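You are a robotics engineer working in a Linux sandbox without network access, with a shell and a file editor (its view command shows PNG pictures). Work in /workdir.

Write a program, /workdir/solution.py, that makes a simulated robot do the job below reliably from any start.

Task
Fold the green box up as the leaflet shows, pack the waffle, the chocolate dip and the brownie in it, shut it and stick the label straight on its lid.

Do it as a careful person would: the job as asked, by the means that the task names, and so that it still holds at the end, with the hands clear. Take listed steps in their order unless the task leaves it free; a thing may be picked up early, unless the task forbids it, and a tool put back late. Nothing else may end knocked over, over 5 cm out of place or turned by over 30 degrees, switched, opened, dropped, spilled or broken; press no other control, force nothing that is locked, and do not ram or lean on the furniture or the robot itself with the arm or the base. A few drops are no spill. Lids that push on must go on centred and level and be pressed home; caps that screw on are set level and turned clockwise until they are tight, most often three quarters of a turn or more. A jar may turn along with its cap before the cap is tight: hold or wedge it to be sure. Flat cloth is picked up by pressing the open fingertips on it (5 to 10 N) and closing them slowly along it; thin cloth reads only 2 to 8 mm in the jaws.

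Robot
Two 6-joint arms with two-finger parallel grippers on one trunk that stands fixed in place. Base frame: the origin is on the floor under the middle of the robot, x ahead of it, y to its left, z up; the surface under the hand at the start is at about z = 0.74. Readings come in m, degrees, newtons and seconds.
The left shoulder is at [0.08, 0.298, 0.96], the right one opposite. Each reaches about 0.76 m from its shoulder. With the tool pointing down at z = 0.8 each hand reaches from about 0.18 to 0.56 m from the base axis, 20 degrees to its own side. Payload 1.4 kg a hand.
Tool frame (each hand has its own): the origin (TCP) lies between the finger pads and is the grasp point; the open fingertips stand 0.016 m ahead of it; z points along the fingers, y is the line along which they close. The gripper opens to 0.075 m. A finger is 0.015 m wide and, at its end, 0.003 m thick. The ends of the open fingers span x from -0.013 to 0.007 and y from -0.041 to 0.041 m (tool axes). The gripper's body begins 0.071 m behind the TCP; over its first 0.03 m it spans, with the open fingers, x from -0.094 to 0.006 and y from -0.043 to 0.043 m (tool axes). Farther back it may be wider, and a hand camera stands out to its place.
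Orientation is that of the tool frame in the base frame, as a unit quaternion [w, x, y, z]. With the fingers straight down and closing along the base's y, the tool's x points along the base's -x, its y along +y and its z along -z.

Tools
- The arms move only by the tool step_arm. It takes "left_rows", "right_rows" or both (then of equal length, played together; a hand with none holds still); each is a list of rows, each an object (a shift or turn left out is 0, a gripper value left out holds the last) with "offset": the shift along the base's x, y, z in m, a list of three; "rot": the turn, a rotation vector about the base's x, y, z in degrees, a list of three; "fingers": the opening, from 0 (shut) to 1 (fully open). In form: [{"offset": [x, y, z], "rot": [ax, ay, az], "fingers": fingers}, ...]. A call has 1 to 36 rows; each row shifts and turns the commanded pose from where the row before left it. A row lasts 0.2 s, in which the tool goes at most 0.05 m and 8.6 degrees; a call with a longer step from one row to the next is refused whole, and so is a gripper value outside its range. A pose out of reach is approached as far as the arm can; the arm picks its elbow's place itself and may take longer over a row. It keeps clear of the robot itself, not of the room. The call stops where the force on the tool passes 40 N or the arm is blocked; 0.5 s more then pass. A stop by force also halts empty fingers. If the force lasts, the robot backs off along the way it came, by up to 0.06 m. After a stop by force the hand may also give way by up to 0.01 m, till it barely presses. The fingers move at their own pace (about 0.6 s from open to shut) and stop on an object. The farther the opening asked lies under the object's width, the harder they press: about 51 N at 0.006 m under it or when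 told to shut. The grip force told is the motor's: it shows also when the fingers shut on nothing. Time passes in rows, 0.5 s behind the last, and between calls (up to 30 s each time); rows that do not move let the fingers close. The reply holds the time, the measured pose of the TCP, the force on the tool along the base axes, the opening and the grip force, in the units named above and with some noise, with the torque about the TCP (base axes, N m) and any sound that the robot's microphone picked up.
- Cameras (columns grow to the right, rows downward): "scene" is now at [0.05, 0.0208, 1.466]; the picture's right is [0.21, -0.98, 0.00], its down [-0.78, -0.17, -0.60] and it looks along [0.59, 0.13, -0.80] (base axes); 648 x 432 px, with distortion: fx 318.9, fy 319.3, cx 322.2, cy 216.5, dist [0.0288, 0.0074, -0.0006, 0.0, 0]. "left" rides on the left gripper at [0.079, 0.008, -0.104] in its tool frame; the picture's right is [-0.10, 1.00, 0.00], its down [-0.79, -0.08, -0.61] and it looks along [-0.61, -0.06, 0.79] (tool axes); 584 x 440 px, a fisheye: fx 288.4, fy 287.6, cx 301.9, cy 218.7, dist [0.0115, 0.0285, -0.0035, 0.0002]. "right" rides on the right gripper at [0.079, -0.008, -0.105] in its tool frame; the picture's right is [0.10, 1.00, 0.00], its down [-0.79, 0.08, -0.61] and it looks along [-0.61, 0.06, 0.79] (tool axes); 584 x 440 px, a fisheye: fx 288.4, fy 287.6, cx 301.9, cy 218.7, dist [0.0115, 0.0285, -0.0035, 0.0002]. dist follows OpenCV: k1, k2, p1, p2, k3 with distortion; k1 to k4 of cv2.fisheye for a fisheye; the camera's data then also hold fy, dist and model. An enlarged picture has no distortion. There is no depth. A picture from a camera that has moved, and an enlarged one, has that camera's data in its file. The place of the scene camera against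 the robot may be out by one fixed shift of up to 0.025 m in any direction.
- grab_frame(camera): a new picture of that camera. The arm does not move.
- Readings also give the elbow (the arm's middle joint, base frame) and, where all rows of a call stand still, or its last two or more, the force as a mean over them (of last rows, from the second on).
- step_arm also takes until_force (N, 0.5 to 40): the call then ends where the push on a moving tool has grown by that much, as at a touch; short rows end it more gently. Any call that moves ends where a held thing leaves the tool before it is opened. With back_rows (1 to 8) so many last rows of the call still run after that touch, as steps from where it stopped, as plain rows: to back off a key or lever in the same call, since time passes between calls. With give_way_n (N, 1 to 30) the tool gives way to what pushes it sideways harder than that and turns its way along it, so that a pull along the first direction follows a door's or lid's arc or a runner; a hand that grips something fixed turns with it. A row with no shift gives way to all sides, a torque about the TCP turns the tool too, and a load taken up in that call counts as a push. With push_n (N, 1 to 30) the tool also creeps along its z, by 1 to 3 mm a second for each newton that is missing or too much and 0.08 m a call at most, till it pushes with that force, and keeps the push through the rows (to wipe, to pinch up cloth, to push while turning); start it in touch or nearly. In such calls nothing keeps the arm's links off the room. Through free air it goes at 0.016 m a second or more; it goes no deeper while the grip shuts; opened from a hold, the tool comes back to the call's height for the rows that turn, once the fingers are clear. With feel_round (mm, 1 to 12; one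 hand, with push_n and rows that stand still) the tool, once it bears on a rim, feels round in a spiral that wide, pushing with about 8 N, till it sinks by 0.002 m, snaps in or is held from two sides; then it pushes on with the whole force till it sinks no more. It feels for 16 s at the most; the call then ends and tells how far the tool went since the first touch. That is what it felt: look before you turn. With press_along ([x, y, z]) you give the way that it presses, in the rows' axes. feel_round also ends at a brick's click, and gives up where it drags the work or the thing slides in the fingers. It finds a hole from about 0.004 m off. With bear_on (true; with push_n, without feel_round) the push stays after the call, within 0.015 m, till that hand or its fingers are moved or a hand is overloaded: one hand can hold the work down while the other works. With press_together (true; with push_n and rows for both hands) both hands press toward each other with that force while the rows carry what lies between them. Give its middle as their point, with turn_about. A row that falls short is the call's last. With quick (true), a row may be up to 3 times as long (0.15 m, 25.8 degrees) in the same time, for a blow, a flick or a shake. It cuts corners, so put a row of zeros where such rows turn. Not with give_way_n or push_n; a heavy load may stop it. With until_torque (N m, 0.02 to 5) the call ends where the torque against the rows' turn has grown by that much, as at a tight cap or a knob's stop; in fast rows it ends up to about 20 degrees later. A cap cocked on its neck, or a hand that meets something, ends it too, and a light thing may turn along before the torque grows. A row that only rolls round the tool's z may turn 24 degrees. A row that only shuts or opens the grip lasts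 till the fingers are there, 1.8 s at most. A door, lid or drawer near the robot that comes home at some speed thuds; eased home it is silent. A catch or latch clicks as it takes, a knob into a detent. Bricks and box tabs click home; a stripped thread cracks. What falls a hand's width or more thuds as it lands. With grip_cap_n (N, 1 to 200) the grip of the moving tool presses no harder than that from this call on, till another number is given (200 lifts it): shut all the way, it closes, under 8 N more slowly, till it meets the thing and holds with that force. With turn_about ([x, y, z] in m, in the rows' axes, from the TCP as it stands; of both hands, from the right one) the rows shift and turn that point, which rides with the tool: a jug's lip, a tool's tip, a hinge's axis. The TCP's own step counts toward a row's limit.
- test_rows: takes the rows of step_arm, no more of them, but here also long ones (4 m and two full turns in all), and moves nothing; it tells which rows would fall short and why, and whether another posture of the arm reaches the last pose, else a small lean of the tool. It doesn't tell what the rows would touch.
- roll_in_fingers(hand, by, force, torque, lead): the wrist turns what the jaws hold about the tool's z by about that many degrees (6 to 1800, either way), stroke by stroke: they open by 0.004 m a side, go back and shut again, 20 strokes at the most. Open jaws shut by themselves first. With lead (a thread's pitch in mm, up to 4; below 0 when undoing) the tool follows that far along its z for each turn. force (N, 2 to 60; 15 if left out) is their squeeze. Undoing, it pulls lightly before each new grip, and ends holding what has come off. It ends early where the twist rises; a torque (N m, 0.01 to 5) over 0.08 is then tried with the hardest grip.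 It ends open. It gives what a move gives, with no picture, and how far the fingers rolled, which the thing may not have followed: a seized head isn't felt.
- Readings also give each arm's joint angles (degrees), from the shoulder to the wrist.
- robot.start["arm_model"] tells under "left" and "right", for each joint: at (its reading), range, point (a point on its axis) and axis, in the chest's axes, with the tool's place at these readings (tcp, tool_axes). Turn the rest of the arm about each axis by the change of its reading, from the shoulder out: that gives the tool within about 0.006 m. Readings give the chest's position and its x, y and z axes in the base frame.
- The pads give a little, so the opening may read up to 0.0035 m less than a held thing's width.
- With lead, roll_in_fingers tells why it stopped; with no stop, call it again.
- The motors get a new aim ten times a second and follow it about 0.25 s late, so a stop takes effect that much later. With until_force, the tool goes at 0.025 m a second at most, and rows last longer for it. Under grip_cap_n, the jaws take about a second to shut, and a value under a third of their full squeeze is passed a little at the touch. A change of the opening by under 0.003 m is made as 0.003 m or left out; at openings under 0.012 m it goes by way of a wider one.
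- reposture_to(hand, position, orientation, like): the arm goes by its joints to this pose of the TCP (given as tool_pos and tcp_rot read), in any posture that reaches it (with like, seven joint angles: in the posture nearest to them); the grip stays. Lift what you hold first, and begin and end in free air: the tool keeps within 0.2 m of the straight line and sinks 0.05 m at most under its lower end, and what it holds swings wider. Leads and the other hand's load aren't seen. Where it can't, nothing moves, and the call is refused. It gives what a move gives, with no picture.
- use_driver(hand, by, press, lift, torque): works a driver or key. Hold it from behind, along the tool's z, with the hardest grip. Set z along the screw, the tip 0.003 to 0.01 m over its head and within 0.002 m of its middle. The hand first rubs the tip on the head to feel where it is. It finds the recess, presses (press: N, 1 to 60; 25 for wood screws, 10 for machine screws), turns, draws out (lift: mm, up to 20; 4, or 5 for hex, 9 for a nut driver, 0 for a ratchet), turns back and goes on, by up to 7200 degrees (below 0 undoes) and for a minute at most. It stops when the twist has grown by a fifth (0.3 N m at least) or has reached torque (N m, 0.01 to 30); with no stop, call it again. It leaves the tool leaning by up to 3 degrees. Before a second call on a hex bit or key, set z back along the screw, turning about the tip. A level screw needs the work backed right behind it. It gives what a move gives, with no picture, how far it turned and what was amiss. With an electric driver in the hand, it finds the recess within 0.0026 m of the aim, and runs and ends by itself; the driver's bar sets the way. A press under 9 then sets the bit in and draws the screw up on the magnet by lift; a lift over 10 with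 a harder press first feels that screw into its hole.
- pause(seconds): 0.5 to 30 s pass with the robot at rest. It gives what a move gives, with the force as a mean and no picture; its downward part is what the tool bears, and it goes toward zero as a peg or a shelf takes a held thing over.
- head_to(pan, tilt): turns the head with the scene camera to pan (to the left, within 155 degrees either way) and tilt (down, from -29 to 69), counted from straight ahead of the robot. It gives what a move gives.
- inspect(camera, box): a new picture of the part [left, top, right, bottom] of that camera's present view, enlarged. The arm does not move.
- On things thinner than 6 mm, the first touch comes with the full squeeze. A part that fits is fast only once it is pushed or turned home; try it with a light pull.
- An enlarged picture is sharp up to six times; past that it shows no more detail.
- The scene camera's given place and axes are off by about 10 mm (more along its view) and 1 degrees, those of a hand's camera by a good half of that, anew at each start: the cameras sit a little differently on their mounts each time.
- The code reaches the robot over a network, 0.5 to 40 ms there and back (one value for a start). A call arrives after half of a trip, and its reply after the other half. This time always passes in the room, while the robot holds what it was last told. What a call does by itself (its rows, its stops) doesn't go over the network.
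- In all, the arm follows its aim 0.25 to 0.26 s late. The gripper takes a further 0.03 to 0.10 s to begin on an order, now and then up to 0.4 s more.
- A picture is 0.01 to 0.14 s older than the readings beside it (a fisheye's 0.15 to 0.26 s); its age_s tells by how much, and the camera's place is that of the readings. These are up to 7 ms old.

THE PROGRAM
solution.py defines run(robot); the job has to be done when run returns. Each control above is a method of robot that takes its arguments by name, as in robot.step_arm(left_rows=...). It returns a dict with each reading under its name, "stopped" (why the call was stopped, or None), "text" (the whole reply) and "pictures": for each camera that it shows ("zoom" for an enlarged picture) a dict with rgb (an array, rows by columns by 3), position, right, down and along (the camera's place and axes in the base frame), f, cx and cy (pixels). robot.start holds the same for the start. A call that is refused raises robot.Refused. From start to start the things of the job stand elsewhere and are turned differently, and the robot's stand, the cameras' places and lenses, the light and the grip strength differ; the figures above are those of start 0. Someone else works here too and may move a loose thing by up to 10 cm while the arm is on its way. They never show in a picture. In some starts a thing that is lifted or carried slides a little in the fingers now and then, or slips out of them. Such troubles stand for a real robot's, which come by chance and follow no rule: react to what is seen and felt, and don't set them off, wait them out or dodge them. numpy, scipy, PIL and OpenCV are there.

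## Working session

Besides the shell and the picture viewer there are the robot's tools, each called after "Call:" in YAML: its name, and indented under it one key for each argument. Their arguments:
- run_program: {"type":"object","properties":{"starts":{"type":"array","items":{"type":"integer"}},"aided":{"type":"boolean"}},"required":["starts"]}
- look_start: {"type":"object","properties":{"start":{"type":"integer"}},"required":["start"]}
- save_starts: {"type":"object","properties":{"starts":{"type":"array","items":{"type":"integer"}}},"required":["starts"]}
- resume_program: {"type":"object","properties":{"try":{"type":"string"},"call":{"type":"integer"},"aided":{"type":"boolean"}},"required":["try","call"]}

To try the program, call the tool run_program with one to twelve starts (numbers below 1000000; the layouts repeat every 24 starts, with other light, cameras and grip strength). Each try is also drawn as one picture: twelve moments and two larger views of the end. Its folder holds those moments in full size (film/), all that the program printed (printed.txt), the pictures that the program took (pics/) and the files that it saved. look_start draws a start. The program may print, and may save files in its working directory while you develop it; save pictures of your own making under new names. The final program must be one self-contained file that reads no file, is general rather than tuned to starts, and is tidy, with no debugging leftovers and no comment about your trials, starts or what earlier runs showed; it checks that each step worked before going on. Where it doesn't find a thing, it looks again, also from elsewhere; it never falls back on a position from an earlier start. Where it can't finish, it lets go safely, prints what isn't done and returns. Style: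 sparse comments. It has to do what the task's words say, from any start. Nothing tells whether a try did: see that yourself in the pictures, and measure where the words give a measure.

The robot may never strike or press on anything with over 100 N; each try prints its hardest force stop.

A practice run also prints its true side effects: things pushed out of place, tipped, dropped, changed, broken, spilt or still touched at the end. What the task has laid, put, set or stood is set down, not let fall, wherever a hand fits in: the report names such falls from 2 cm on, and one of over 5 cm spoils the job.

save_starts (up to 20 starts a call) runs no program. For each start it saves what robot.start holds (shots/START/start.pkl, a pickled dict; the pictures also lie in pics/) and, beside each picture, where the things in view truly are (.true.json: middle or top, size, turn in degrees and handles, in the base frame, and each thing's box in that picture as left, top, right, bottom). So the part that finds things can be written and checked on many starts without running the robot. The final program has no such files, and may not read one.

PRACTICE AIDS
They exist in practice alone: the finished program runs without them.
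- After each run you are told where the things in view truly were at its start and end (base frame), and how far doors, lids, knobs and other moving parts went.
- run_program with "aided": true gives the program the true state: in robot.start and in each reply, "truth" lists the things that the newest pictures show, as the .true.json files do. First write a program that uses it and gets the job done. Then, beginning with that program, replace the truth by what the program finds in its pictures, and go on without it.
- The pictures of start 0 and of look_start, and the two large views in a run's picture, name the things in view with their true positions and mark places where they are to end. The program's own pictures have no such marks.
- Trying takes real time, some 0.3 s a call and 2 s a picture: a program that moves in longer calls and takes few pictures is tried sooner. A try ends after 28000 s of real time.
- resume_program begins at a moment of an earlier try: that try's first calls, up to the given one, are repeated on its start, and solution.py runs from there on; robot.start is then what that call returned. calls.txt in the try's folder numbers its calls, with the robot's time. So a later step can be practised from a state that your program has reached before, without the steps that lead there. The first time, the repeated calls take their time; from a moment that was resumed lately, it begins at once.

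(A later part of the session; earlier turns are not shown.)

```bash
cd /workdir; cat src/56_food.py src/70_lid.py src/75_label.py; cat build.sh tmp/lg.sh
```

```text
# ---------------------------------------------------------------- food
# A thing's frame lies on the table under its middle, with x along its length.

FOOD = {"waffle": mm(120, 56, 18), "chocolate dip": mm(52, 52, 17), "brownie": mm(65, 45, 16)}
FEEDER = mm(120, 118, 75)
GENTLE = 4.0


def patch(size, step=0.012):
    return grid(*(np.linspace(-a / 2, a / 2, int(a / step) + 2) for a in size[:2]))


def distance(F, size, P):
    """How far these points lie outside a thing's footprint."""
    Q = np.abs(apply(inv(F), P)[..., :2]) - size[:2] / 2
    return beyond(Q[..., 0], Q[..., 1])


def grasp(turn, lean, along=0):
    """The hand in a thing's frame: jaws across its width at turn 0, leaning toward the camera's side."""
    low = 3 + 7 * abs(np.sin(np.radians(lean)))
    return pose(R=rz(turn)) @ tool(mm(along + (9 - low) * tan(lean), 0, low), (tan(lean), 0, -1), (-1, 0, 0))


def span(name, G):
    return FOOD[name][int(abs(G[1, 1]) > 0.7)]


class Packer(Slider):
    def can_take(self, name, F, G):
        """Whether the left hand can go to this grasp, clear of the box and with its open fingers clear of the other food."""
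        fingers = apply(F @ G, grid((-0.02, 0, 0.008), (-0.043, -0.035, 0.035, 0.043)) + TIP)
        if any(distance(P, FOOD[other], fingers).min() < 0.003 for other, P in self.food.items() if other != name):
            return False
        q, ease = self.left.comfort(F @ G)
        return ease > 2 and min(self.left.room(q, box).min() for box in (self.obstacles(), self.open_box)) > 0.004

    def packing(self, name, F):
        """A grasp for this food at F, and the hand's pose in the box frame that sets it down; None if there is none.

        The hand has to lean toward the box's front, so that its wrist stays off the upright lid."""
        if name == "waffle":
            tilted = pose(mm(-10, 27, 0)) @ hinge(mm(0, -28, 0), (1, 0, 0), np.radians(18))
            choices = [(grasp(turn, lean), tilted @ grasp(0, lean)) for lean in (12, 20, 4) for turn in (0, 180)]
        elif name == "brownie":
            choices = [(grasp(turn, lean), pose(mm(-36, -24, 0), rz(90)) @ grasp(0, lean)) for lean in (17, 21) for turn in (90, 270)]
        else:
            tilted = pose(mm(44, -23, 0)) @ hinge(mm(-22, 0, 0), (0, -1, 0), np.radians(7)) @ pose(R=rz(90))
            ahead = np.degrees(np.arctan2(F[1, 3] - 0.3, F[0, 3] - 0.06)) - yaw_of(F)
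            choices = [(grasp(ahead + turn, lean), tilted @ grasp(0, lean)) for lean in (17, 21) for turn in (0, -30, 30, -60, 60, -90, 90)]
        return next(((G, T) for G, T in choices if self.can_take(name, F, G)), None)

    def grasps(self, name):
        """Any grasps that serve to move this food on the table, the best first."""
        turns = range(0, 360, 20) if name == "chocolate dip" else (0, 180, 90, 270) if name == "brownie" else (0, 180)
        leans = (0, 14, -14, 28, -28, 38, -38, 46)
        for along in (0, -20, 20, -40, 40) if name == "waffle" else (0,):
            yield from (G for lean in leans for turn in turns for G in [grasp(turn, lean, along)] if self.can_take(name, self.food[name], G))

    def free_places(self, name, taken):
        """Places on the table for this food that are clear of the points `taken`, the nearest first."""
        now, size = self.food[name], FOOD[name]
        others = [apply(F, patch(FOOD[other] + 0.02)) for other, F in self.food.items() if other != name]
        taken = np.concatenate([taken] + others)
        places = [pose([x, y, TABLE], rz(yaw_of(now) + turn)) for turn in range(-90, 91, 30)
                  for x in np.arange(self.table_front + 0.04, 0.6, 0.02) for y in np.arange(0.15, self.table_left - 0.03, 0.02)]
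        for F in sorted(places, key=lambda F: gap(F, now) @ np.array([1, 0.001]) + 0.5 * abs(F[0, 3] - 0.42)):
            x, y, _ = apply(F, patch(size, 1)).T
            if x.min() > self.table_front + 0.015 and y.max() < self.table_left - 0.025 and distance(F, size, taken).min() > 0.012:
                yield F

    def take_up(self, name, G):
        """Looks again from just above, then grips gently; False if the food isn't in the jaws."""
        arm = self.left
        self.approach(arm, raised(self.food[name] @ G, 0.04), 1.0, tolerance=None)
        before = self.food[name]
        if not self.look_closely(name) or gap(before, self.food[name])[0] > 0.015 or not self.can_take(name, self.food[name], G):
            return False
        T = self.food[name] @ G
        self.go({arm: raised(T, 0.026)}, tolerance=0.002)
        self.go({arm: T}, step=0.005, tolerance=0.0015)
        self.grip(arm, 0.0, grip_cap_n=GENTLE)
        self.trace("gripped " + name, arm)
        if -0.017 < arm.width - span(name, G) < 0.006:
            arm.cargo = apply(inv(G), patch(FOOD[name] - 0.016, 0.02) + mm(0, 0, 9))
            self.go({arm: raised(arm.goal, 0.03)}, step=0.01)
            return True
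        self.grip(arm, 1.0)
        return False

    def set_down(self, T, clear, opening, back=np.zeros(3)):
        """Carries the food to the hand's pose T, coming down from `back` of it, and lets go."""
        arm, width = self.left, self.left.width
        path, arm.cargo = self.transit(arm, lifted(arm.goal, clear), lifted(shifted(T, back), clear)), arm.cargo[:0]
        self.play({arm: path})
        if arm.width < width - 0.008:
            raise Stopped("the food has slipped out")
        self.settle([arm], 0.002)
        self.go({arm: raised(shifted(T, back / 4), 0.022)}, step=0.012, tolerance=0.002)
        self.go({arm: T}, step=0.004, tolerance=0.0015)
        self.trace("set down", arm)
        self.grip(arm, min(1.0, opening / OPEN))

    def move_aside(self, name, taken):
        """Moves food to a free place, if possible one from which it can be packed."""
        grasps = list(islice(self.grasps(name), 6))
        if not grasps:
            return self.pull_in(name, taken)
        places = ((F, G) for F in self.free_places(name, taken) for G in grasps if self.can_take(name, F, G))
        first = next(places, None)
        if first is None:
            raise Trouble("there is no free place for the %s" % name)
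        F, G = next((found for found in chain([first], islice(places, 400)) if self.packing(name, found[0])), first)
        if self.take_up(name, G):
            self.set_down(F @ G, 0.04, OPEN)
            self.food[name] = F
        self.go({self.left: raised(self.left.goal, 0.05)}, step=0.012)

    def pull_in(self, name, taken):
        """Draws food that is too far off for a grasp toward the robot, with a fingertip lightly on its top."""
        arm, size = self.left, FOOD[name]
        shoulder = np.r_[arm.chain.points[0, :2], TABLE + size[2]]

        def touch():
            spots = apply(self.food[name], patch(np.maximum(size - [0.045, 0.036, 0], 0.002), 1) + [0, 0, size[2]])
            spot = min(spots, key=lambda p: np.linalg.norm(p - shoulder))
            out = unit(spot - shoulder)
            poses = [tool(spot, out * tan(lean) - [0, 0, 1], -out) @ pose(mm(-6, 0, 0)) for lean in range(20, 55, 2)]
            return next((T for T in poses if arm.comfort(T)[1] > 2), poses[-1]), spot

        T, spot = touch()
        way = np.array([0.5, max(spot[1], self.place[1, 3] + 0.27), spot[2]]) - spot
        lane = np.concatenate([apply(shifted(self.food[name], k * way), patch(size + 0.03)) for k in np.linspace(0, 1.2, 9)])
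        for other, F in self.food.items():
            if other != name and distance(F, FOOD[other], lane).min() < 0 and next(self.grasps(other), None) is not None:
                return self.move_aside(other, np.r_[taken, lane])
        self.approach(arm, raised(T, 0.03), 0.0, clear=0.06, tolerance=None)
        if self.look_closely(name):
            T, _ = touch()
            self.go({arm: raised(T, 0.008)}, step=0.008, tolerance=0.002)
            self.go({arm: T}, step=0.003, loads={arm: [0, 0, -2]})
            self.trace("touch", arm)
            self.go({arm: shifted(T, 0.1 * way)}, step=0.006, loads={arm: 1.5 * unit(way) - [0, 0, 2]})
            self.go({arm: shifted(T, way)}, step=0.01)
            self.trace("pulled", arm)
        self.go({arm: raised(arm.T, 0.05)}, step=0.012, loads={arm: np.zeros(3)})

    def pack(self, name):
        arm = self.left
        G, T = self.packing(name, self.food[name])
        if not self.take_up(name, G):
            return
        T = self.B @ T
        if name != "waffle":
            self.set_down(T, 0.095, span(name, G) + 0.008)
        else:
            self.set_down(T, 0.095, arm.width + 0.008, self.force(0, -0.02, 0))
            self.play({arm: [shifted(T, self.force(0, -0.002, 0.004))] * 2})
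            self.grip(arm, (FOOD[name][1] - 0.006) / OPEN)
            self.trace("pushed", arm)
            self.grip(arm, (FOOD[name][1] + 0.004) / OPEN)
        self.go({arm: [shifted(arm.goal, -0.02 * T[:3, 2]), raised(shifted(arm.goal, -0.04 * T[:3, 2]), 0.06)]}, step=0.012)
# ---------------------------------------------------------------- shutting the lid

CLASP = 0.034


class Shutter(Folder):
    def hold_side(self, arm):
        if arm.load.any():
            return
        T = self.at((arm.side * 99.5, -22, 45), (0, tan(42), -1))
        self.approach(arm, T, 0.42, clear=0.1)
        self.grip(arm, 0.0, grip_cap_n=35)
        self.play({arm: [arm.T] * 4}, loads={arm: [0, 0, -16]})
        self.look()

    def swing_wing(self, arm):
        """Pinches a wing and turns it about its crease, which puts no load on the lid's hinge."""
        s, name = arm.side, "wing" + "LR"[arm.side > 0]

        def pinch(w):
            return self.on_panel(name, {**self.angles, name: w}, (s * 121, 196, -0.8), (-s * tan(55), -1, 0), (s, 0, 0))

        first = self.angles[name]
        self.approach(arm, pinch(first) @ pose(mm(0, 0, -50)), 0.45, clear=0.19, tolerance=None)
        self.go({arm: pinch(first)}, step=0.012, tolerance=0.002)
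        self.grip(arm, 0.0, grip_cap_n=35)
        self.trace("pinched", arm)
        self.go({arm: [pinch(w) for w in np.linspace(first, 105, 8)[1:]]}, turn=5)
        self.trace("swung", arm)
        self.go({arm: [pinch(w) for w in (90, 75, 60)]})
        self.grip(arm, 0.45, grip_cap_n=200)
        self.go({arm: arm.goal @ pose(mm(0, 0, -55))})

    def squeeze_wing(self, arm):
        """One finger pushes the wing past square; the jaws then press it flat on the lid."""
        s, holder, width = arm.side, self.other(arm), 0.068
        hold = holder.load.copy()
        lid = dict(self.angles)

        def jaws(u, ahead=-4):
            return self.on_panel("lid", lid, (s * u, 196, ahead), (-s * tan(55), -1, 0), (s, 0, 0))

        self.approach(arm, jaws(150), width / OPEN, clear=0.19, tolerance=0.002)
        for u, newtons in ((105, 1.5), (68, 2.5)):
            push = self.force(-s * newtons, 0, 0)
            self.go({arm: jaws(u)}, step=0.008, loads={arm: push, holder: hold - 0.5 * push})
        self.trace("past", arm)
        self.go({arm: jaws(66, 4)}, step=0.004, loads={arm: np.zeros(3), holder: hold})
        self.grip(arm, 0.012 / OPEN, grip_cap_n=200)
        self.trace("squeezed", arm)
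        self.grip(arm, 1.0)
        self.go({arm: [jaws(66, 32), jaws(150, 32)]}, step=0.012)

    def turn_box(self, arm, goal):
        """Slides the box to `goal` by the wall that this hand holds."""
        held = inv(self.B) @ arm.T
        self.play({arm: [arm.T] * 2}, loads={arm: [0, 0, -3]})
        self.go({arm: [B @ held for B in line(self.B, goal, 0.012, 5)]}, tolerance=0.003)
        self.B = arm.T @ inv(held)

    def swing_tuck(self, arm):
        def pinch(w):
            return self.on_panel("tuck", {**self.angles, "tuck": w}, (arm.side * 50, 286, -0.8), (-arm.side * tan(50), -1, 0), (arm.side, 0, 0))

        first = self.angles["tuck"]
        self.approach(arm, pinch(first) @ pose(mm(0, 0, -55)), 0.45, clear=0.2, tolerance=None)
        self.go({arm: pinch(first)}, step=0.012, tolerance=0.002)
        self.grip(arm, 0.0, grip_cap_n=35)
        self.trace("pinched", arm)
        self.go({arm: [pinch(w) for w in np.linspace(first, 83, 8)[1:]]}, turn=5, loads={arm: self.force(0, 1, -2)})
        self.bear({arm: self.force(0, -0.5, -3)}, 2)
        self.trace("swung", arm)

    def astride(self, arm, lid, depth, roll, width, off=0):
        """Jaws across the lid's end, the rear fingertip on the lid; roll tips the hand back from the lid's plane."""
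        s = arm.side
        hand = rx(-roll) @ np.array([[-s * tan(35), -1, 0], [s, 0, 0]]).T
        T = self.on_panel("lid", {**self.angles, "lid": lid}, (s * 20, 249.1 - depth, -CARD * 1000 - off), *hand.T)
        return T @ pose([0, width / 2 * np.sign(T[:3, 1] @ self.force(0, -1, -0.5)), 0])

    def clasp_lid(self, arm):
        """Takes the bent tuck flap over from the other hand, pushes it down and squeezes it toward the lid."""
        other, width = self.other(arm), 0.053
        lid = np.degrees((61.6 - 37 - 1000 * apply(inv(self.B) @ other.T, TIP)[1]) / 119.4)
        self.approach(arm, self.astride(arm, lid, -15, 0, width, 7), width / OPEN, clear=0.25, tolerance=0.002)
        self.go({arm: self.astride(arm, lid, -2, 0, width, 7)}, step=0.004)
        self.bear({arm: [0, 0, -4], other: np.zeros(3)}, 3)
        self.grip(other, 0.4, grip_cap_n=200)
        self.go({other: [shifted(other.goal, self.force(other.side * u, -v, 0)) for u, v in ((0.03, 0.012), (0.08, 0.015))]})
        self.trace("handed", arm)
        for depth, width, off in ((9, width, 7), (20, width, 7), (22, 0.044, 2), (24, CLASP, 0)):
            path = line(arm.goal, self.astride(arm, lid, depth, 0, width, off), 0.004)
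            self.play({arm: path + path[-1:]}, width / OPEN)
            self.trace("before", arm)
            self.insist(arm, 0.005, 16)
            self.trace("clasped %s" % np.round(self.B[:3, :3].T @ arm.load, 1), arm)
        if arm.lag[2] < -0.009:
            raise Stopped("the jaws have not got over the tuck flap")

    def lower_lid(self, arm):
        """Swings the clasped lid down, then rolls the hand over the rear fingertip so that the flap opens inside the box."""
        width = CLASP
        for lid, newtons in ((15, 6), (30, 4.5), (45, 2.5), (64, 1)):
            self.go({arm: self.astride(arm, lid, 24, 0, width)}, turn=4, loads={arm: [0, 0, -newtons]})
            self.trace("lid %d" % lid, arm)
        for lid, roll, wider, newtons in ((69, 20, 0.04, 3), (72, 42, 0.046, 4), (77, 70, 0.05, 5), (88, 88, 0.04, 7)):
            path = line(arm.goal, self.astride(arm, lid, 22, roll, wider), 0.005, 4)
            self.play({arm: path}, np.linspace(width, wider, len(path) + 1)[1:] / OPEN, {arm: [0, 0, -newtons]})
            width = wider
            self.trace("roll %d" % lid, arm)
        self.let_go(arm, 0.06)

    def press_lid(self, arm):
        def tip(lid):
            return self.at(self.spot("lid", (arm.side * 30, 228, -1.6), lid=lid, back=90), (-arm.side * 0.3, 0.15, -1))

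        first = min(self.angles["lid"], 88)
        self.approach(arm, raised(tip(first), 0.008), 0.0, clear=0.16, tolerance=0.002)
        self.go({arm: [tip(lid) for lid in np.linspace(first, 91, 4)]}, step=0.005, loads={arm: [0, 0, -2]})
        self.bear({arm: [0, 0, -12]})
        self.trace("pressed", arm)
        self.let_go(arm, 0.06)
# ---------------------------------------------------------------- the label
# The label's frame lies in its middle, with y from the free end toward the feeder.

LABEL = mm(60, 90, 0)
LID_TOP = 0.068
STICK_AT = pose([0.02, 0, LID_TOP])
FINGER_BACKS = np.array([(x, s * (3 + b / 4), 16 - b) for s in (-1, 1) for b in range(0, 88, 6) for x in (7, -1 - 0.9 * b)]
                        + [(x, s * 43, z) for s in (-1, 1) for x in range(-94, 7, 20) for z in (-71, -101)]) / 1000


def nip(style, v, z):
    """Jaws across the label's faces: tilted about its width by one angle, and turned in that plane by the other."""
    tilt, turn, side = style
    along = rx(-tilt) @ rz(turn) @ [0, 1, 0]
    return tool(mm(turn / 6, v, z), along, side * np.cross(rx(-tilt)[:, 2], along))


def laying_height(style):
    """How near the lid the fingertips can come before another part of the hand meets the box, in mm."""
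    P = apply(STICK_AT @ nip(style, -26, 0), FINGER_BACKS)
    over = (np.abs(P[:, 0]) < 0.11) & (np.abs(P[:, 1]) < 0.068)
    return max(20, 1000 * (LID_TOP - P[over, 2].min()) + 4)


class Labeller(Shutter):
    def label_plan(self, B):
        """An arm, and a pinch that it can make both at the feeder and on the lid of a box at B; None if there is none."""
        def room(arm, style):
            low, take = laying_height(style), self.label @ nip(style, -33, 2)
            poses = [take, take @ pose(mm(0, 0, -30)), self.label @ nip(style, -10, 75)]
            poses += [B @ STICK_AT @ nip(style, *p) for p in ((-12, 70), (-26, low), (-55, low + 8))]
            least = 12
            for T in poses:
                least = min(least, arm.comfort(T)[1])
                if least < -4:
                    return -1000
            return least - 0.6 * low - 0.7 * abs(style[0] - 38)

        styles = [(tilt, turn, side) for tilt in (35, 42, 50, 60) for turn in range(-75, 61, 15) for side in (1, -1)]
        rating, arm, style = max(((room(arm, style), arm, style) for arm in self.arms for style in styles), key=lambda r: r[0])
        return (arm, style) if rating > -500 else None

    def peel_label(self, arm, style):
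        self.approach(arm, self.label @ nip(style, -33, 2) @ pose(mm(0, 0, -30)), 0.35, clear=0.12, tolerance=0.003)
        before = self.label
        if not self.look_at_label(arm) or gap(before, self.label)[0] > 0.01:
            return False
        self.go({arm: self.label @ nip(style, -33, 2)}, step=0.006, tolerance=0.001)
        self.grip(arm, 0.0, grip_cap_n=20)
        self.go({arm: [self.label @ nip(style, v, z) for v, z in ((-31, 12), (-26, 25), (-18, 45), (-10, 75))]}, step=0.006)
        return True

    def lay_label(self, arm, style):
        """Touches the far end down, unrolls the label toward the front and draws the fingers off its end."""
        low, F = laying_height(style), self.B @ STICK_AT
        free = 0.078 * np.array(polar(style[0] + 5, 1000))

        def tip(z):
            return F @ nip(style, np.interp(z, [10, free[1] - 10, free[1]], [-33, 38 - free[0], 45 - free[0]]), z)

        self.approach(arm, tip(free[1] + 12), None, clear=0.12, tolerance=0.001)
        self.trace("over", arm)
        self.go({arm: [tip(z) for z in np.linspace(free[1], low, 6)]}, step=0.004)
        self.trace("laid", arm)
        self.play({arm: [raised(tip(low), 0.003)] * 3}, 0.13, grip_cap_n=200)
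        self.go({arm: F @ nip(style, -58, low + 8)}, step=0.004)
        self.trace("off", arm)
        self.go({arm: raised(arm.goal, 0.05)})

    def rub_label(self):
        arm = self.right
        for u, v in ((0, 30), (0, 0), (-15, -33), (15, -33)):
            T = self.label @ tool(mm(u, v, 0), (-0.3, 0.15, -1), (0, -1, 0))
            self.approach(arm, raised(T, 0.004), 0.0, clear=LID_TOP + 0.03, tolerance=None)
            self.go({arm: T}, step=0.004, loads={arm: [0, 0, -3]})
            self.bear({arm: [0, 0, -7]}, 3)
            self.let_go(arm, 0.025)
#!/bin/bash
# ./build.sh exp/x.py [checkpoint.pkl]
cd /workdir; (for f in src/*.py exp/dev.py $1; do cat $f; echo; echo; done
if [ -n "$2" ]; then python3 -c "
import base64,zlib,pickle,sys
b=open('$2','rb').read(); print('CK=%r'%base64.b64encode(zlib.compress(b)).decode()); print('resume at call',pickle.loads(b)[0],file=sys.stderr)"; fi) > solution.py; python3 -m py_compile solution.py && echo built
#!/bin/bash
# lg.sh RUN from-pattern [width]
sed -n "/$2/,\$p" /workdir/runs/$1*/log.txt | grep -v CKPT | sed 's/box \[[^]]*\] -\?[0-9]* tilt/t/' | cut -c1-${3:-230}
```

```bash
cd /workdir; for s in 0 2 3 9; do echo "=== $s"; grep -n -i "==\|trying\|TROUBLE\|stop" runs/079_start$s/log.txt | cut -c1-220 | head -30; done
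```

```text
=== 0
1:[0] == calibrate
4:[41] == survey
8:[42] == choose_place
11:[42] == arrange
24:[85] == fold_left
32:[133] STOPPED stopped in row 4 (right hand): the force on the tool passed its limit at 40 N (the readings are from after the stop); the commanded pose is now the measured one
33:[134] trying stopped in row 4 (right hand): the force on the tool passed its limit at 40 N (the readings are from after the stop); the commanded pose is now the measured one
36:[150] STOPPED stopped in row 4 (right hand): the force on the tool passed its limit at 40 N (the readings are from after the stop); the commanded pose is now the measured one
37:[151] trying stopped in row 4 (right hand): the force on the tool passed its limit at 40 N (the readings are from after the stop); the commanded pose is now the measured one
40:[169] STOPPED stopped in row 2 (right hand): the force on the tool passed its limit at 40 N (the readings are from after the stop); the commanded pose is now the measured one
41:[170] trying stopped in row 2 (right hand): the force on the tool passed its limit at 40 N (the readings are from after the stop); the commanded pose is now the measured one
44:[186] STOPPED stopped in row 4 (right hand): the force on the tool passed its limit at 40 N (the readings are from after the stop); the commanded pose is now the measured one
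45:[187] trying stopped in row 4 (right hand): the force on the tool passed its limit at 40 N (the readings are from after the stop); the commanded pose is now the measured one
57:[248] == fold_right
70:[310] == lock_sides
123:[426] TROUBLE the left side is not locked ['                     ~~~~~~~~~~~~~~~^^', '    self.lock_side(L)', '  File "solution.py", line 1789, in lock_side']
=== 2
1:[0] == calibrate
4:[41] == survey
8:[42] == choose_place
11:[42] == arrange
36:[154] == fold_left
44:[204] STOPPED stopped in row 4 (right hand): the force on the tool passed its limit at 40 N (the readings are from after the stop); the commanded pose is now the measured one
45:[205] trying stopped in row 4 (right hand): the force on the tool passed its limit at 40 N (the readings are from after the stop); the commanded pose is now the measured one
57:[273] == fold_right
65:[316] TROUBLE the box can't be held down ['    ~~~~~~~~~~^^^^^^^^^^^^^^^^^^^^^^^^^^^^^^^^^^^^^^^', '    (hold or self.hold)(self.other(arm))', '  File "solution.py", line 1294, in hold']
=== 3
1:[0] == calibrate
4:[41] == survey
8:[42] == choose_place
11:[42] == arrange
43:[146] == fold_left
58:[231] == fold_right
69:[275] == lock_sides
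72:[284] STOPPED stopped in row 4 (left hand): the force on the tool passed its limit at 40 N (the readings are from after the stop); the commanded pose is now the measured one
73:[284] trying stopped in row 4 (left hand): the force on the tool passed its limit at 40 N (the readings are from after the stop); the commanded pose is now the measured one
80:[318] TROUBLE the box can't be held down ['                     ~~~~~~~~~~~~~~~^^', '    self.hold(L)', '  File "solution.py", line 1294, in hold']
=== 9
1:[0] == calibrate
4:[41] == survey
8:[42] == choose_place
11:[42] == arrange
27:[87] == fold_left
35:[135] STOPPED stopped in row 4 (right hand): the force on the tool passed its limit at 40 N (the readings are from after the stop); the commanded pose is now the measured one
36:[136] trying stopped in row 4 (right hand): the force on the tool passed its limit at 40 N (the readings are from after the stop); the commanded pose is now the measured one
46:[190] == fold_right
59:[252] == lock_sides
118:[370] TROUBLE the left side is not locked ['                     ~~~~~~~~~~~~~~~^^', '    self.lock_side(L)', '  File "solution.py", line 1789, in lock_side']
```

```bash
cd /workdir; sed -n 24,123p runs/079_start0/log.txt | grep -v CKPT| cut -c1-210
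```

```text
[85] == fold_left
[89] look [423.  86.] -87 
[99] flat box [0.427, 0.083, 0.741] -88 tilt 0 | beL=172 l tip [-23.5  83.9   8. ] err [-2.5 -0.1 -0.3] F [-2. -4.  8.] w74
[102] look bearL [423.  85.] -87 beL=95
[113] look fearL [423.  85.] -87 feL=11? beL=95
[122] look front [423.  85.] -87 F=24 feL=28? beL=95
[126] look fearL [423.  85.] -87 F=17 feL=10? beL=95
[133] STOPPED stopped in row 4 (right hand): the force on the tool passed its limit at 40 N (the readings are from after the stop); the commanded pose is now the measured one
[134] trying stopped in row 4 (right hand): the force on the tool passed its limit at 40 N (the readings are from after the stop); the commanded pose is now the measured one
[139] look front [461.  86.] -91 F=62 feL=10 beL=95 tL=1? beR=1
[145] look [461.  86.] -91 F=62 feL=10? beL=95 tL=1? beR=1
[150] STOPPED stopped in row 4 (right hand): the force on the tool passed its limit at 40 N (the readings are from after the stop); the commanded pose is now the measured one
[151] trying stopped in row 4 (right hand): the force on the tool passed its limit at 40 N (the readings are from after the stop); the commanded pose is now the measured one
[156] look front [462.  86.] -91 F=70 feL=10? beL=95 tL=1? beR=1
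[162] look [462.  86.] -91 F=70 feL=10? beL=95 tL=1? beR=1
[169] STOPPED stopped in row 2 (right hand): the force on the tool passed its limit at 40 N (the readings are from after the stop); the commanded pose is now the measured one
[170] trying stopped in row 2 (right hand): the force on the tool passed its limit at 40 N (the readings are from after the stop); the commanded pose is now the measured one
[175] look front [462.  86.] -91 F=70 feL=10? beL=95 tL=1? beR=1
[181] look [462.  86.] -91 F=70 feL=10? beL=95 tL=1? beR=1
[186] STOPPED stopped in row 4 (right hand): the force on the tool passed its limit at 40 N (the readings are from after the stop); the commanded pose is now the measured one
[187] trying stopped in row 4 (right hand): the force on the tool passed its limit at 40 N (the readings are from after the stop); the commanded pose is now the measured one
[192] look front [463.  86.] -91 F=70 feL=10? beL=95 tL=1? beR=1
[198] look [463.  86.] -91 F=70 feL=10? beL=95 tL=1? beR=1
[209] flat box [0.468, 0.083, 0.741] -92 tilt 0 | F=162 feL=-79 beL=95 tL=1 feR=-79 beR=1 l tip [-39.7 -16.8  12.5] err [ 0.3 -8.8 -3.9] F [ 2. -9. 29.] w0
[213] look front [463.  86.] -92 F=94 feL=-43? beL=95 tL=1? feR=-43 beR=1
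[219] flat box [0.467, 0.083, 0.741] -92 tilt 0 | F=82 feL=172 beL=95 tL=1 feR=-42 beR=1 l tip [-69.2 -54.4  12.3] err [-4.2  3.2  1.3] F [-1.  8.  1.] w0
[222] look fearL [463.  86.] -91 F=82 feL=92 beL=95 tL=1? feR=-42 beR=1
[232] up box [0.467, 0.083, 0.741] -92 tilt 0 | F=82 feL=92 beL=95 oL=9 feR=-42 beR=1 l tip [-52.3  -1.7 122.4] err [-4.7 -1.7  1.3] F [-3. -5. -1.] w74
[235] look outerL [463.  86.] -91 F=82 feL=92 beL=95 oL=9? tL=28? iL=3? feR=-42 beR=1
[242] up box [0.467, 0.083, 0.741] -92 tilt 0 | F=82 feL=92 oL=69 tL=45 iL=8 feR=-42 beR=1 l tip [-55.   -1.9 122.1] err [-7.4 -1.9  1. ] F [-2. -6. -1.] w74
[245] look outerL [463.  86.] -91 F=82 feL=92 beL=95 oL=33? tL=30? iL=5? feR=-42 beR=1
[248] == fold_right
[252] look [463.  86.] -91 F=82 feL=92 beL=95 oL=33 tL=30 iL=5 feR=-42 beR=1
[264] flat box [0.468, 0.083, 0.741] -92 tilt 0 | F=82 feL=92 beL=95 oL=33 tL=30 beR=172 wR=1 r tip [21.5 83.1  9.9] err [ 0.5 -0.9  1.7] F [ 2. -2.  9.] w75
[267] look bearR [463.  86.] -91 F=82 feL=92 beL=95 oL=33 tL=30 iL=5 feR=-42 beR=99 wR=1?
[274] flat box [0.468, 0.083, 0.741] -92 tilt 0 | F=74 feL=92 beL=95 oL=33 tL=30 feR=172 beR=99 r tip [ 68.2 -58.8   6.3] err [ 3.2 -1.2 -4.7] F [-1.  8.  0.] w0
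[277] look fearR [463.  86.] -91 F=76 feL=92 beL=95 oL=33 tL=30 iL=5 feR=92 beR=99 wR=1?
[289] up box [0.468, 0.083, 0.741] -92 tilt 0 | F=76 feL=92 beL=95 oL=33 tL=30 iL=5 feR=92 beR=99 r tip [ 51.8  -7.5 107.1] err [  4.2  -7.5 -14. ] F [-2.  2.  0.] w75
[292] look outerR [463.  86.] -91 F=76 feL=92 beL=95 oL=33 tL=30 iL=5 feR=92 beR=99 tR=21? iR=4? wR=1?
[302] up box [0.468, 0.083, 0.741] -92 tilt 0 | F=76 feL=92 beL=95 oL=33 tL=30 feR=92 oR=68 tR=48 iR=13 r tip [ 57.2  -4.8 110.8] err [  9.6  -4.8 -10.3] F [-3.  5.  1.] w75
[305] look outerR [463.  86.] -91 F=76 feL=92 beL=94 oL=33 tL=30 iL=5 feR=92 beR=99 oR=33 tR=27? iR=6? wR=1?
[307] righted box [0.468, 0.083, 0.741] -92 tilt 0 | F=92 feL=92 beL=94 oL=33 tL=30 feR=92 oR=33 tR=27 iR=6 r tip [ 64.5 -67.1  43.4] err [-0.5  0.9 -1.6] F [ 3. -4.  2.] w0
[310] look front [463.  86.] -91 F=92 feL=92 beL=94 oL=33 tL=30 iL=5 feR=92 beR=99 oR=33 tR=27? iR=6? wR=1?
[310] == lock_sides
[323] wall 8 0.65 box [0.468, 0.083, 0.741] -92 tilt 0 | F=92 B=7 feL=92 beL=94 oL=33 beR=95 oR=33 tR=27 iR=6 wR=1 r tip [ 96.8 100.8  47. ] err [-0.7 -2.4  3.4] F [-3.  6. -0.] w2
[324] wall 10 0.65 box [0.468, 0.083, 0.741] -92 tilt 0 | F=92 B=8 feL=92 beL=94 oL=33 beR=95 oR=33 tR=27 iR=6 wR=1 r tip [ 96.9 100.5  47.8] err [-0.7 -1.1  2.8] F [-4.  7. -1.] w2
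[325] wall 34 0.65 box [0.463, 0.084, 0.741] -95 tilt 0 | F=92 B=17 feL=92 beL=94 oL=32 beR=94 oR=32 tR=27 iR=6 wR=1 r tip [95.4 78.9 55.1] err [-2.2  0.9  0.5] F [ 0. 14.  9.] w3
[326] wall 46 0.66 box [0.463, 0.084, 0.741] -95 tilt 0 | F=92 B=27 feL=92 beL=94 oL=32 beR=94 oR=32 tR=27 iR=6 wR=1 r tip [95.2 65.2 56.3] err [-2.2 -0.1  0.9] F [ 0. 12. 11.] w2
[327] wall 60 0.65 box [0.463, 0.084, 0.741] -95 tilt 0 | F=92 B=33 feL=92 beL=94 oL=32 feR=92 beR=100 oR=32 tR=27 wR=1 r tip [90.2 58.9 56.6] err [-3.4  7.8  3.7] F [ 3.  8. 15.] w3
[328] wall 75 0.72 box [0.463, 0.084, 0.741] -95 tilt 0 | F=92 B=58 feL=92 beL=94 oL=32 feR=92 beR=105 oR=32 tR=27 iR=6 r tip [85.8 30.4 50.8] err [-3.6 -7.1  4.4] F [-1.  3. 21.] w3
[329] wall 88 0.69 box [0.463, 0.084, 0.741] -95 tilt 0 | F=92 B=84 feL=92 beL=94 oL=32 feR=92 beR=106 oR=32 tR=27 iR=6 r tip [85.5  5.2 33.6] err [ -2.2 -21.8  -4.7] F [-1. -2. 19.] w3
[330] wall 96 0.53 box [0.463, 0.084, 0.741] -95 tilt 0 | F=92 B=92 feL=92 beL=94 oL=32 feR=92 beR=106 oR=32 tR=27 iR=6 r tip [85.7 -0.  26.5] err [ -1.8 -21.4  -5.7] F [-3. -5. 18.] w3
[336] look back [457.  87.] -94 F=92 B=92 lid=-1 feL=92? beL=94 oL=32? tL=30? iL=5? feR=88 beR=101 oR=27 tR=27 iR=6 wR=1
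[338] roll box [0.46, 0.083, 0.742] -94 tilt 0 | feL=92 beL=94 oL=68 tL=42 iL=8 wL=-2 feR=88 beR=101 oR=27 tR=27 l tip [-135.4   11.7   94.3] err [-0.6 -6.3 -2.2] F [-2.  2. -1.] w62
[339] roll box [0.46, 0.083, 0.741] -94 tilt 0 | feL=92 beL=94 oL=79 tL=57 iL=14 wL=-4 feR=88 beR=101 oR=27 tR=27 l tip [-96.8  11.7  72.5] err [-1.3 -6.3 -4. ] F [-2. -3.  3.] w62
[340] roll box [0.46, 0.083, 0.741] -94 tilt 0 | feL=92 beL=94 oL=84 tL=54 iL=13 wL=-4 feR=88 beR=101 oR=27 tR=27 l tip [-91.5  10.9  71.7] err [-4.5 -7.1  1.7] F [-11.  -3.   9.] w48
[341] roll box [0.46, 0.083, 0.741] -94 tilt 0 | feL=92 beL=94 oL=88 tL=58 iL=18 wL=-4 feR=88 beR=101 oR=27 tR=27 l tip [-90.2  11.2  68.5] err [-0.  -6.8  6.6] F [-10.  -1.  11.] w37
[342] roll box [0.46, 0.083, 0.741] -94 tilt 0 | feL=92 beL=94 oL=90 tL=69 iL=56 wL=-1 feR=88 beR=101 oR=27 tR=27 l tip [-84.3  12.   50.4] err [ 2.5 -6.   5.5] F [-6.  0.  8.] w36
[343] roll box [0.46, 0.083, 0.741] -94 tilt 0 | feL=92 beL=94 oL=90 tL=67 iL=82 feR=88 beR=100 oR=27 tR=27 iR=6 l tip [-83.2  12.8  17.3] err [ 5.4 -5.2 -3. ] F [-3. -3.  4.] w48
[346] shut box [0.46, 0.083, 0.741] -94 tilt 0 | feL=90 beL=90 oL=90 tL=63 iL=117 feR=88 beR=100 oR=27 tR=27 iR=6 l tip [-99.2  12.4  17. ] err [-10.6  -5.6  -3.3] F [-6. -4.  6.] w15
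[349] down 0 box [0.461, 0.083, 0.741] -94 tilt 0 | feL=90 beL=90 oL=90 tL=62 iL=118 feR=88 beR=100 oR=27 tR=27 iR=6 l tip [-99.2  12.6  16.7] err [ 0.8 -5.4 -5.3] F [ 1.  2. 15.] w9
[351] leaned 0 box [0.461, 0.083, 0.741] -94 tilt 0 | feL=90 beL=90 oL=90 tL=62 iL=118 feR=88 beR=100 oR=27 tR=27 iR=6 l tip [-101.4   12.9   15.5] err [ -1.4 -17.1  -1.5] F [ 1. -5.  9.] w9
[352] palm 0 box [0.461, 0.083, 0.741] -94 tilt 0 | feL=90 beL=90 oL=90 tL=62 iL=117 feR=88 beR=100 oR=27 tR=27 iR=6 l tip [-100.8   14.1   12. ] err [ -0.8 -15.9   2. ] F [ -1. -11.  30.] w9
[353] palm 0 box [0.461, 0.083, 0.741] -94 tilt 0 | feL=90 beL=90 oL=90 tL=64 iL=116 feR=88 beR=100 oR=27 tR=27 iR=6 l tip [-100.9   14.5   11.4] err [ -0.9 -15.5   1.4] F [-0. -9. 34.] w9
[360] look outerL [456.  86.] -93 F=91 B=91 lid=-2 feL=90? beL=90? oL=93? tL=56? iL=95 wL=-1? feR=88 beR=100 oR=27 tR=27 iR=6 wR=1
[362] roll box [0.461, 0.083, 0.742] -94 tilt 0 | feL=90 beL=90 oL=89 tL=50 iL=92 wL=-2 feR=88 beR=101 oR=27 tR=27 l tip [-80.2   6.9  71.1] err [  3.8 -11.1  -5.3] F [-1. -2. -2.] w70
[363] roll box [0.46, 0.083, 0.741] -94 tilt 0 | feL=90 beL=90 oL=90 tL=38 iL=71 wL=-3 feR=88 beR=102 oR=27 tR=27 l tip [-84.6   6.1  64.3] err [  2.3 -11.9  -5.7] F [-8. -2.  6.] w49
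[364] roll box [0.46, 0.082, 0.741] -93 tilt 0 | feL=90 beL=90 oL=90 tL=38 iL=79 wL=-3 feR=88 beR=102 oR=27 tR=27 l tip [-88.8   4.9  54.8] err [  1.4 -13.1  -7.1] F [-6.  3.  5.] w36
[365] roll box [0.46, 0.082, 0.741] -93 tilt 0 | feL=90 beL=91 oL=90 tL=44 iL=98 feR=88 beR=102 oR=27 tR=27 iR=6 l tip [-83.7   1.4  35.3] err [  3.1 -16.6  -9.6] F [-5.  1.  4.] w37
[366] roll box [0.46, 0.082, 0.741] -93 tilt 0 | feL=90 beL=91 oL=90 tL=46 iL=99 feR=88 beR=101 oR=27 tR=27 iR=6 l tip [-83.6   0.7   7.7] err [  5.1 -17.3 -12.6] F [-2. -3.  2.] w50
[369] shut box [0.461, 0.082, 0.742] -94 tilt 0 | feL=90 beL=90 oL=90 tL=58 iL=122 feR=88 beR=101 oR=27 tR=27 iR=6 l tip [-99.2   2.1   9. ] err [-10.6 -15.9 -11.4] F [-6. -2.  4.] w15
[372] down 0 box [0.461, 0.082, 0.741] -94 tilt 0 | feL=90 beL=90 oL=90 tL=60 iL=120 feR=88 beR=101 oR=27 tR=27 iR=6 l tip [-99.2   3.5  10.2] err [  0.8 -14.5 -11.8] F [ 2.  1. 13.] w9
[374] leaned 0 box [0.461, 0.082, 0.741] -94 tilt 0 | feL=90 beL=90 oL=90 tL=62 iL=118 feR=88 beR=101 oR=27 tR=27 iR=6 l tip [-100.2    7.5   13.1] err [ -0.2 -22.5  -3.9] F [-1. -6. 15.] w10
[375] palm 0 box [0.461, 0.082, 0.741] -94 tilt 0 | feL=90 beL=90 oL=90 tL=68 iL=112 feR=88 beR=101 oR=27 tR=27 iR=6 l tip [-100.6    8.6    9.7] err [ -0.6 -21.4  -0.3] F [-1. -8. 32.] w9
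[382] look outerL [456.  85.] -93 F=91 B=91 lid=-2 feL=90? beL=90? oL=94? tL=56? iL=96 wL=-3? feR=88 beR=101 oR=27 tR=27 iR=6 wR=1
[384] roll box [0.461, 0.082, 0.741] -94 tilt 0 | feL=90 beL=90 oL=90 tL=51 iL=94 wL=-3 feR=88 beR=102 oR=27 tR=27 l tip [-79.4   7.   71.7] err [  4.6 -11.   -4.8] F [-2. -2. -1.] w70
[385] roll box [0.461, 0.081, 0.741] -93 tilt 0 | feL=90 beL=90 oL=90 tL=45 iL=86 wL=-3 feR=88 beR=102 oR=27 tR=27 l tip [-84.9   6.6  65.4] err [  2.1 -11.4  -4.6] F [-8. -1.  7.] w48
[386] roll box [0.46, 0.081, 0.741] -93 tilt 0 | feL=90 beL=90 oL=90 tL=45 iL=85 wL=-3 feR=88 beR=103 oR=27 tR=27 l tip [-88.6   0.7  47. ] err [  1.6 -17.3 -15. ] F [-5.  3.  3.] w36
[387] roll box [0.459, 0.08, 0.741] -93 tilt 0 | feL=90 beL=91 oL=90 tL=48 iL=102 feR=88 beR=103 oR=27 tR=27 iR=6 l tip [-83.9  -8.9  26.4] err [  2.9 -26.9 -18.5] F [-4.  2.  2.] w35
[388] roll box [0.46, 0.08, 0.741] -93 tilt 0 | F=91 feL=90 beL=91 oL=90 tL=48 iL=97 feR=88 beR=102 oR=27 tR=27 l tip [-81.3  -5.7   6.2] err [  7.3 -23.7 -14.2] F [-5. -6.  4.] w50
[391] shut box [0.461, 0.08, 0.742] -93 tilt 0 | feL=90 beL=90 oL=90 tL=58 iL=122 feR=88 beR=102 oR=27 tR=27 iR=6 l tip [-98.9  -1.9   8.3] err [-10.3 -19.9 -12.1] F [-6. -3.  3.] w15
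[394] down 0 box [0.461, 0.08, 0.741] -93 tilt 0 | feL=90 beL=90 oL=90 tL=60 iL=119 feR=88 beR=101 oR=27 tR=27 iR=6 l tip [-98.4   0.1   8.6] err [  1.6 -17.9 -13.4] F [ 2.  2. 12.] w9
[396] leaned 0 box [0.461, 0.08, 0.741] -93 tilt 0 | feL=90 beL=90 oL=90 tL=64 iL=116 feR=88 beR=101 oR=27 tR=27 iR=6 l tip [-100.1    5.5   13.4] err [ -0.1 -24.5  -3.6] F [-1. -6. 14.] w10
[397] palm 0 box [0.461, 0.08, 0.741] -93 tilt 0 | feL=90 beL=90 oL=90 tL=67 iL=113 feR=88 beR=101 oR=27 tR=27 iR=6 l tip [-100.4    6.     9.4] err [ -0.4 -24.   -0.6] F [ -2. -11.  32.] w9
[404] look outerL [456.  83.] -93 F=91 B=91 lid=-2 feL=90? beL=90? oL=94? tL=57? iL=92 wL=-3? feR=88 beR=101 oR=27 tR=27 iR=6 wR=1
[406] roll box [0.461, 0.08, 0.741] -93 tilt 0 | feL=90 beL=90 oL=90 tL=44 iL=78 wL=-2 feR=88 beR=102 oR=27 tR=27 l tip [-79.5   6.7  70.9] err [  4.5 -11.3  -5.5] F [-1. -3. -2.] w70
[407] roll box [0.46, 0.079, 0.741] -93 tilt 0 | feL=90 beL=90 oL=90 tL=38 iL=73 wL=-3 feR=88 beR=103 oR=27 tR=27 l tip [-84.5   5.3  64.6] err [  2.5 -12.7  -5.5] F [-7. -2.  7.] w48
[408] roll box [0.46, 0.079, 0.741] -93 tilt 0 | feL=90 beL=90 oL=90 tL=39 iL=82 wL=-3 feR=88 beR=104 oR=27 tR=27 l tip [-89.1   4.6  54.2] err [  1.  -13.4  -7.8] F [-5.  4.  5.] w34
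[409] roll box [0.46, 0.079, 0.741] -93 tilt 0 | feL=90 beL=91 oL=90 tL=44 iL=97 feR=88 beR=103 oR=27 tR=27 iR=6 l tip [-83.2   1.8  36.4] err [  3.6 -16.2  -8.5] F [-5.  0.  3.] w37
[410] roll box [0.46, 0.079, 0.741] -93 tilt 0 | feL=91 beL=91 oL=90 tL=45 iL=100 feR=88 beR=103 oR=27 tR=27 iR=6 l tip [-83.1   0.5   8.4] err [  5.5 -17.5 -11.9] F [-3. -3.  2.] w50
[413] shut box [0.461, 0.079, 0.742] -93 tilt 0 | feL=90 beL=90 oL=90 tL=58 iL=122 feR=88 beR=102 oR=27 tR=27 iR=6 l tip [-99.    1.8   9. ] err [-10.4 -16.2 -11.4] F [-6. -3.  3.] w15
[416] down 0 box [0.461, 0.079, 0.741] -93 tilt 0 | feL=90 beL=90 oL=90 tL=60 iL=120 feR=88 beR=102 oR=27 tR=27 iR=6 l tip [-98.5   3.4  10.3] err [  1.5 -14.6 -11.7] F [ 2.  2. 13.] w9
[418] leaned 0 box [0.461, 0.079, 0.741] -93 tilt 0 | feL=90 beL=90 oL=90 tL=62 iL=118 feR=88 beR=102 oR=27 tR=27 iR=6 l tip [-100.7    7.3   13.6] err [ -0.7 -22.7  -3.4] F [-0. -6. 14.] w10
[419] palm 0 box [0.461, 0.079, 0.741] -93 tilt 0 | feL=90 beL=90 oL=90 tL=68 iL=112 feR=88 beR=102 oR=27 tR=27 iR=6 l tip [-100.6    8.5    9.7] err [ -0.6 -21.5  -0.3] F [-2. -9. 32.] w9
[426] look outerL [456.  82.] -92 F=91 B=91 lid=-2 feL=90? beL=90? oL=93? tL=54? iL=94 wL=-3? feR=88 beR=102 oR=27 tR=27 iR=6 wR=1
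[426] TROUBLE the left side is not locked ['                     ~~~~~~~~~~~~~~~^^', '    self.lock_side(L)', '  File "solution.py", line 1789, in lock_side']
```

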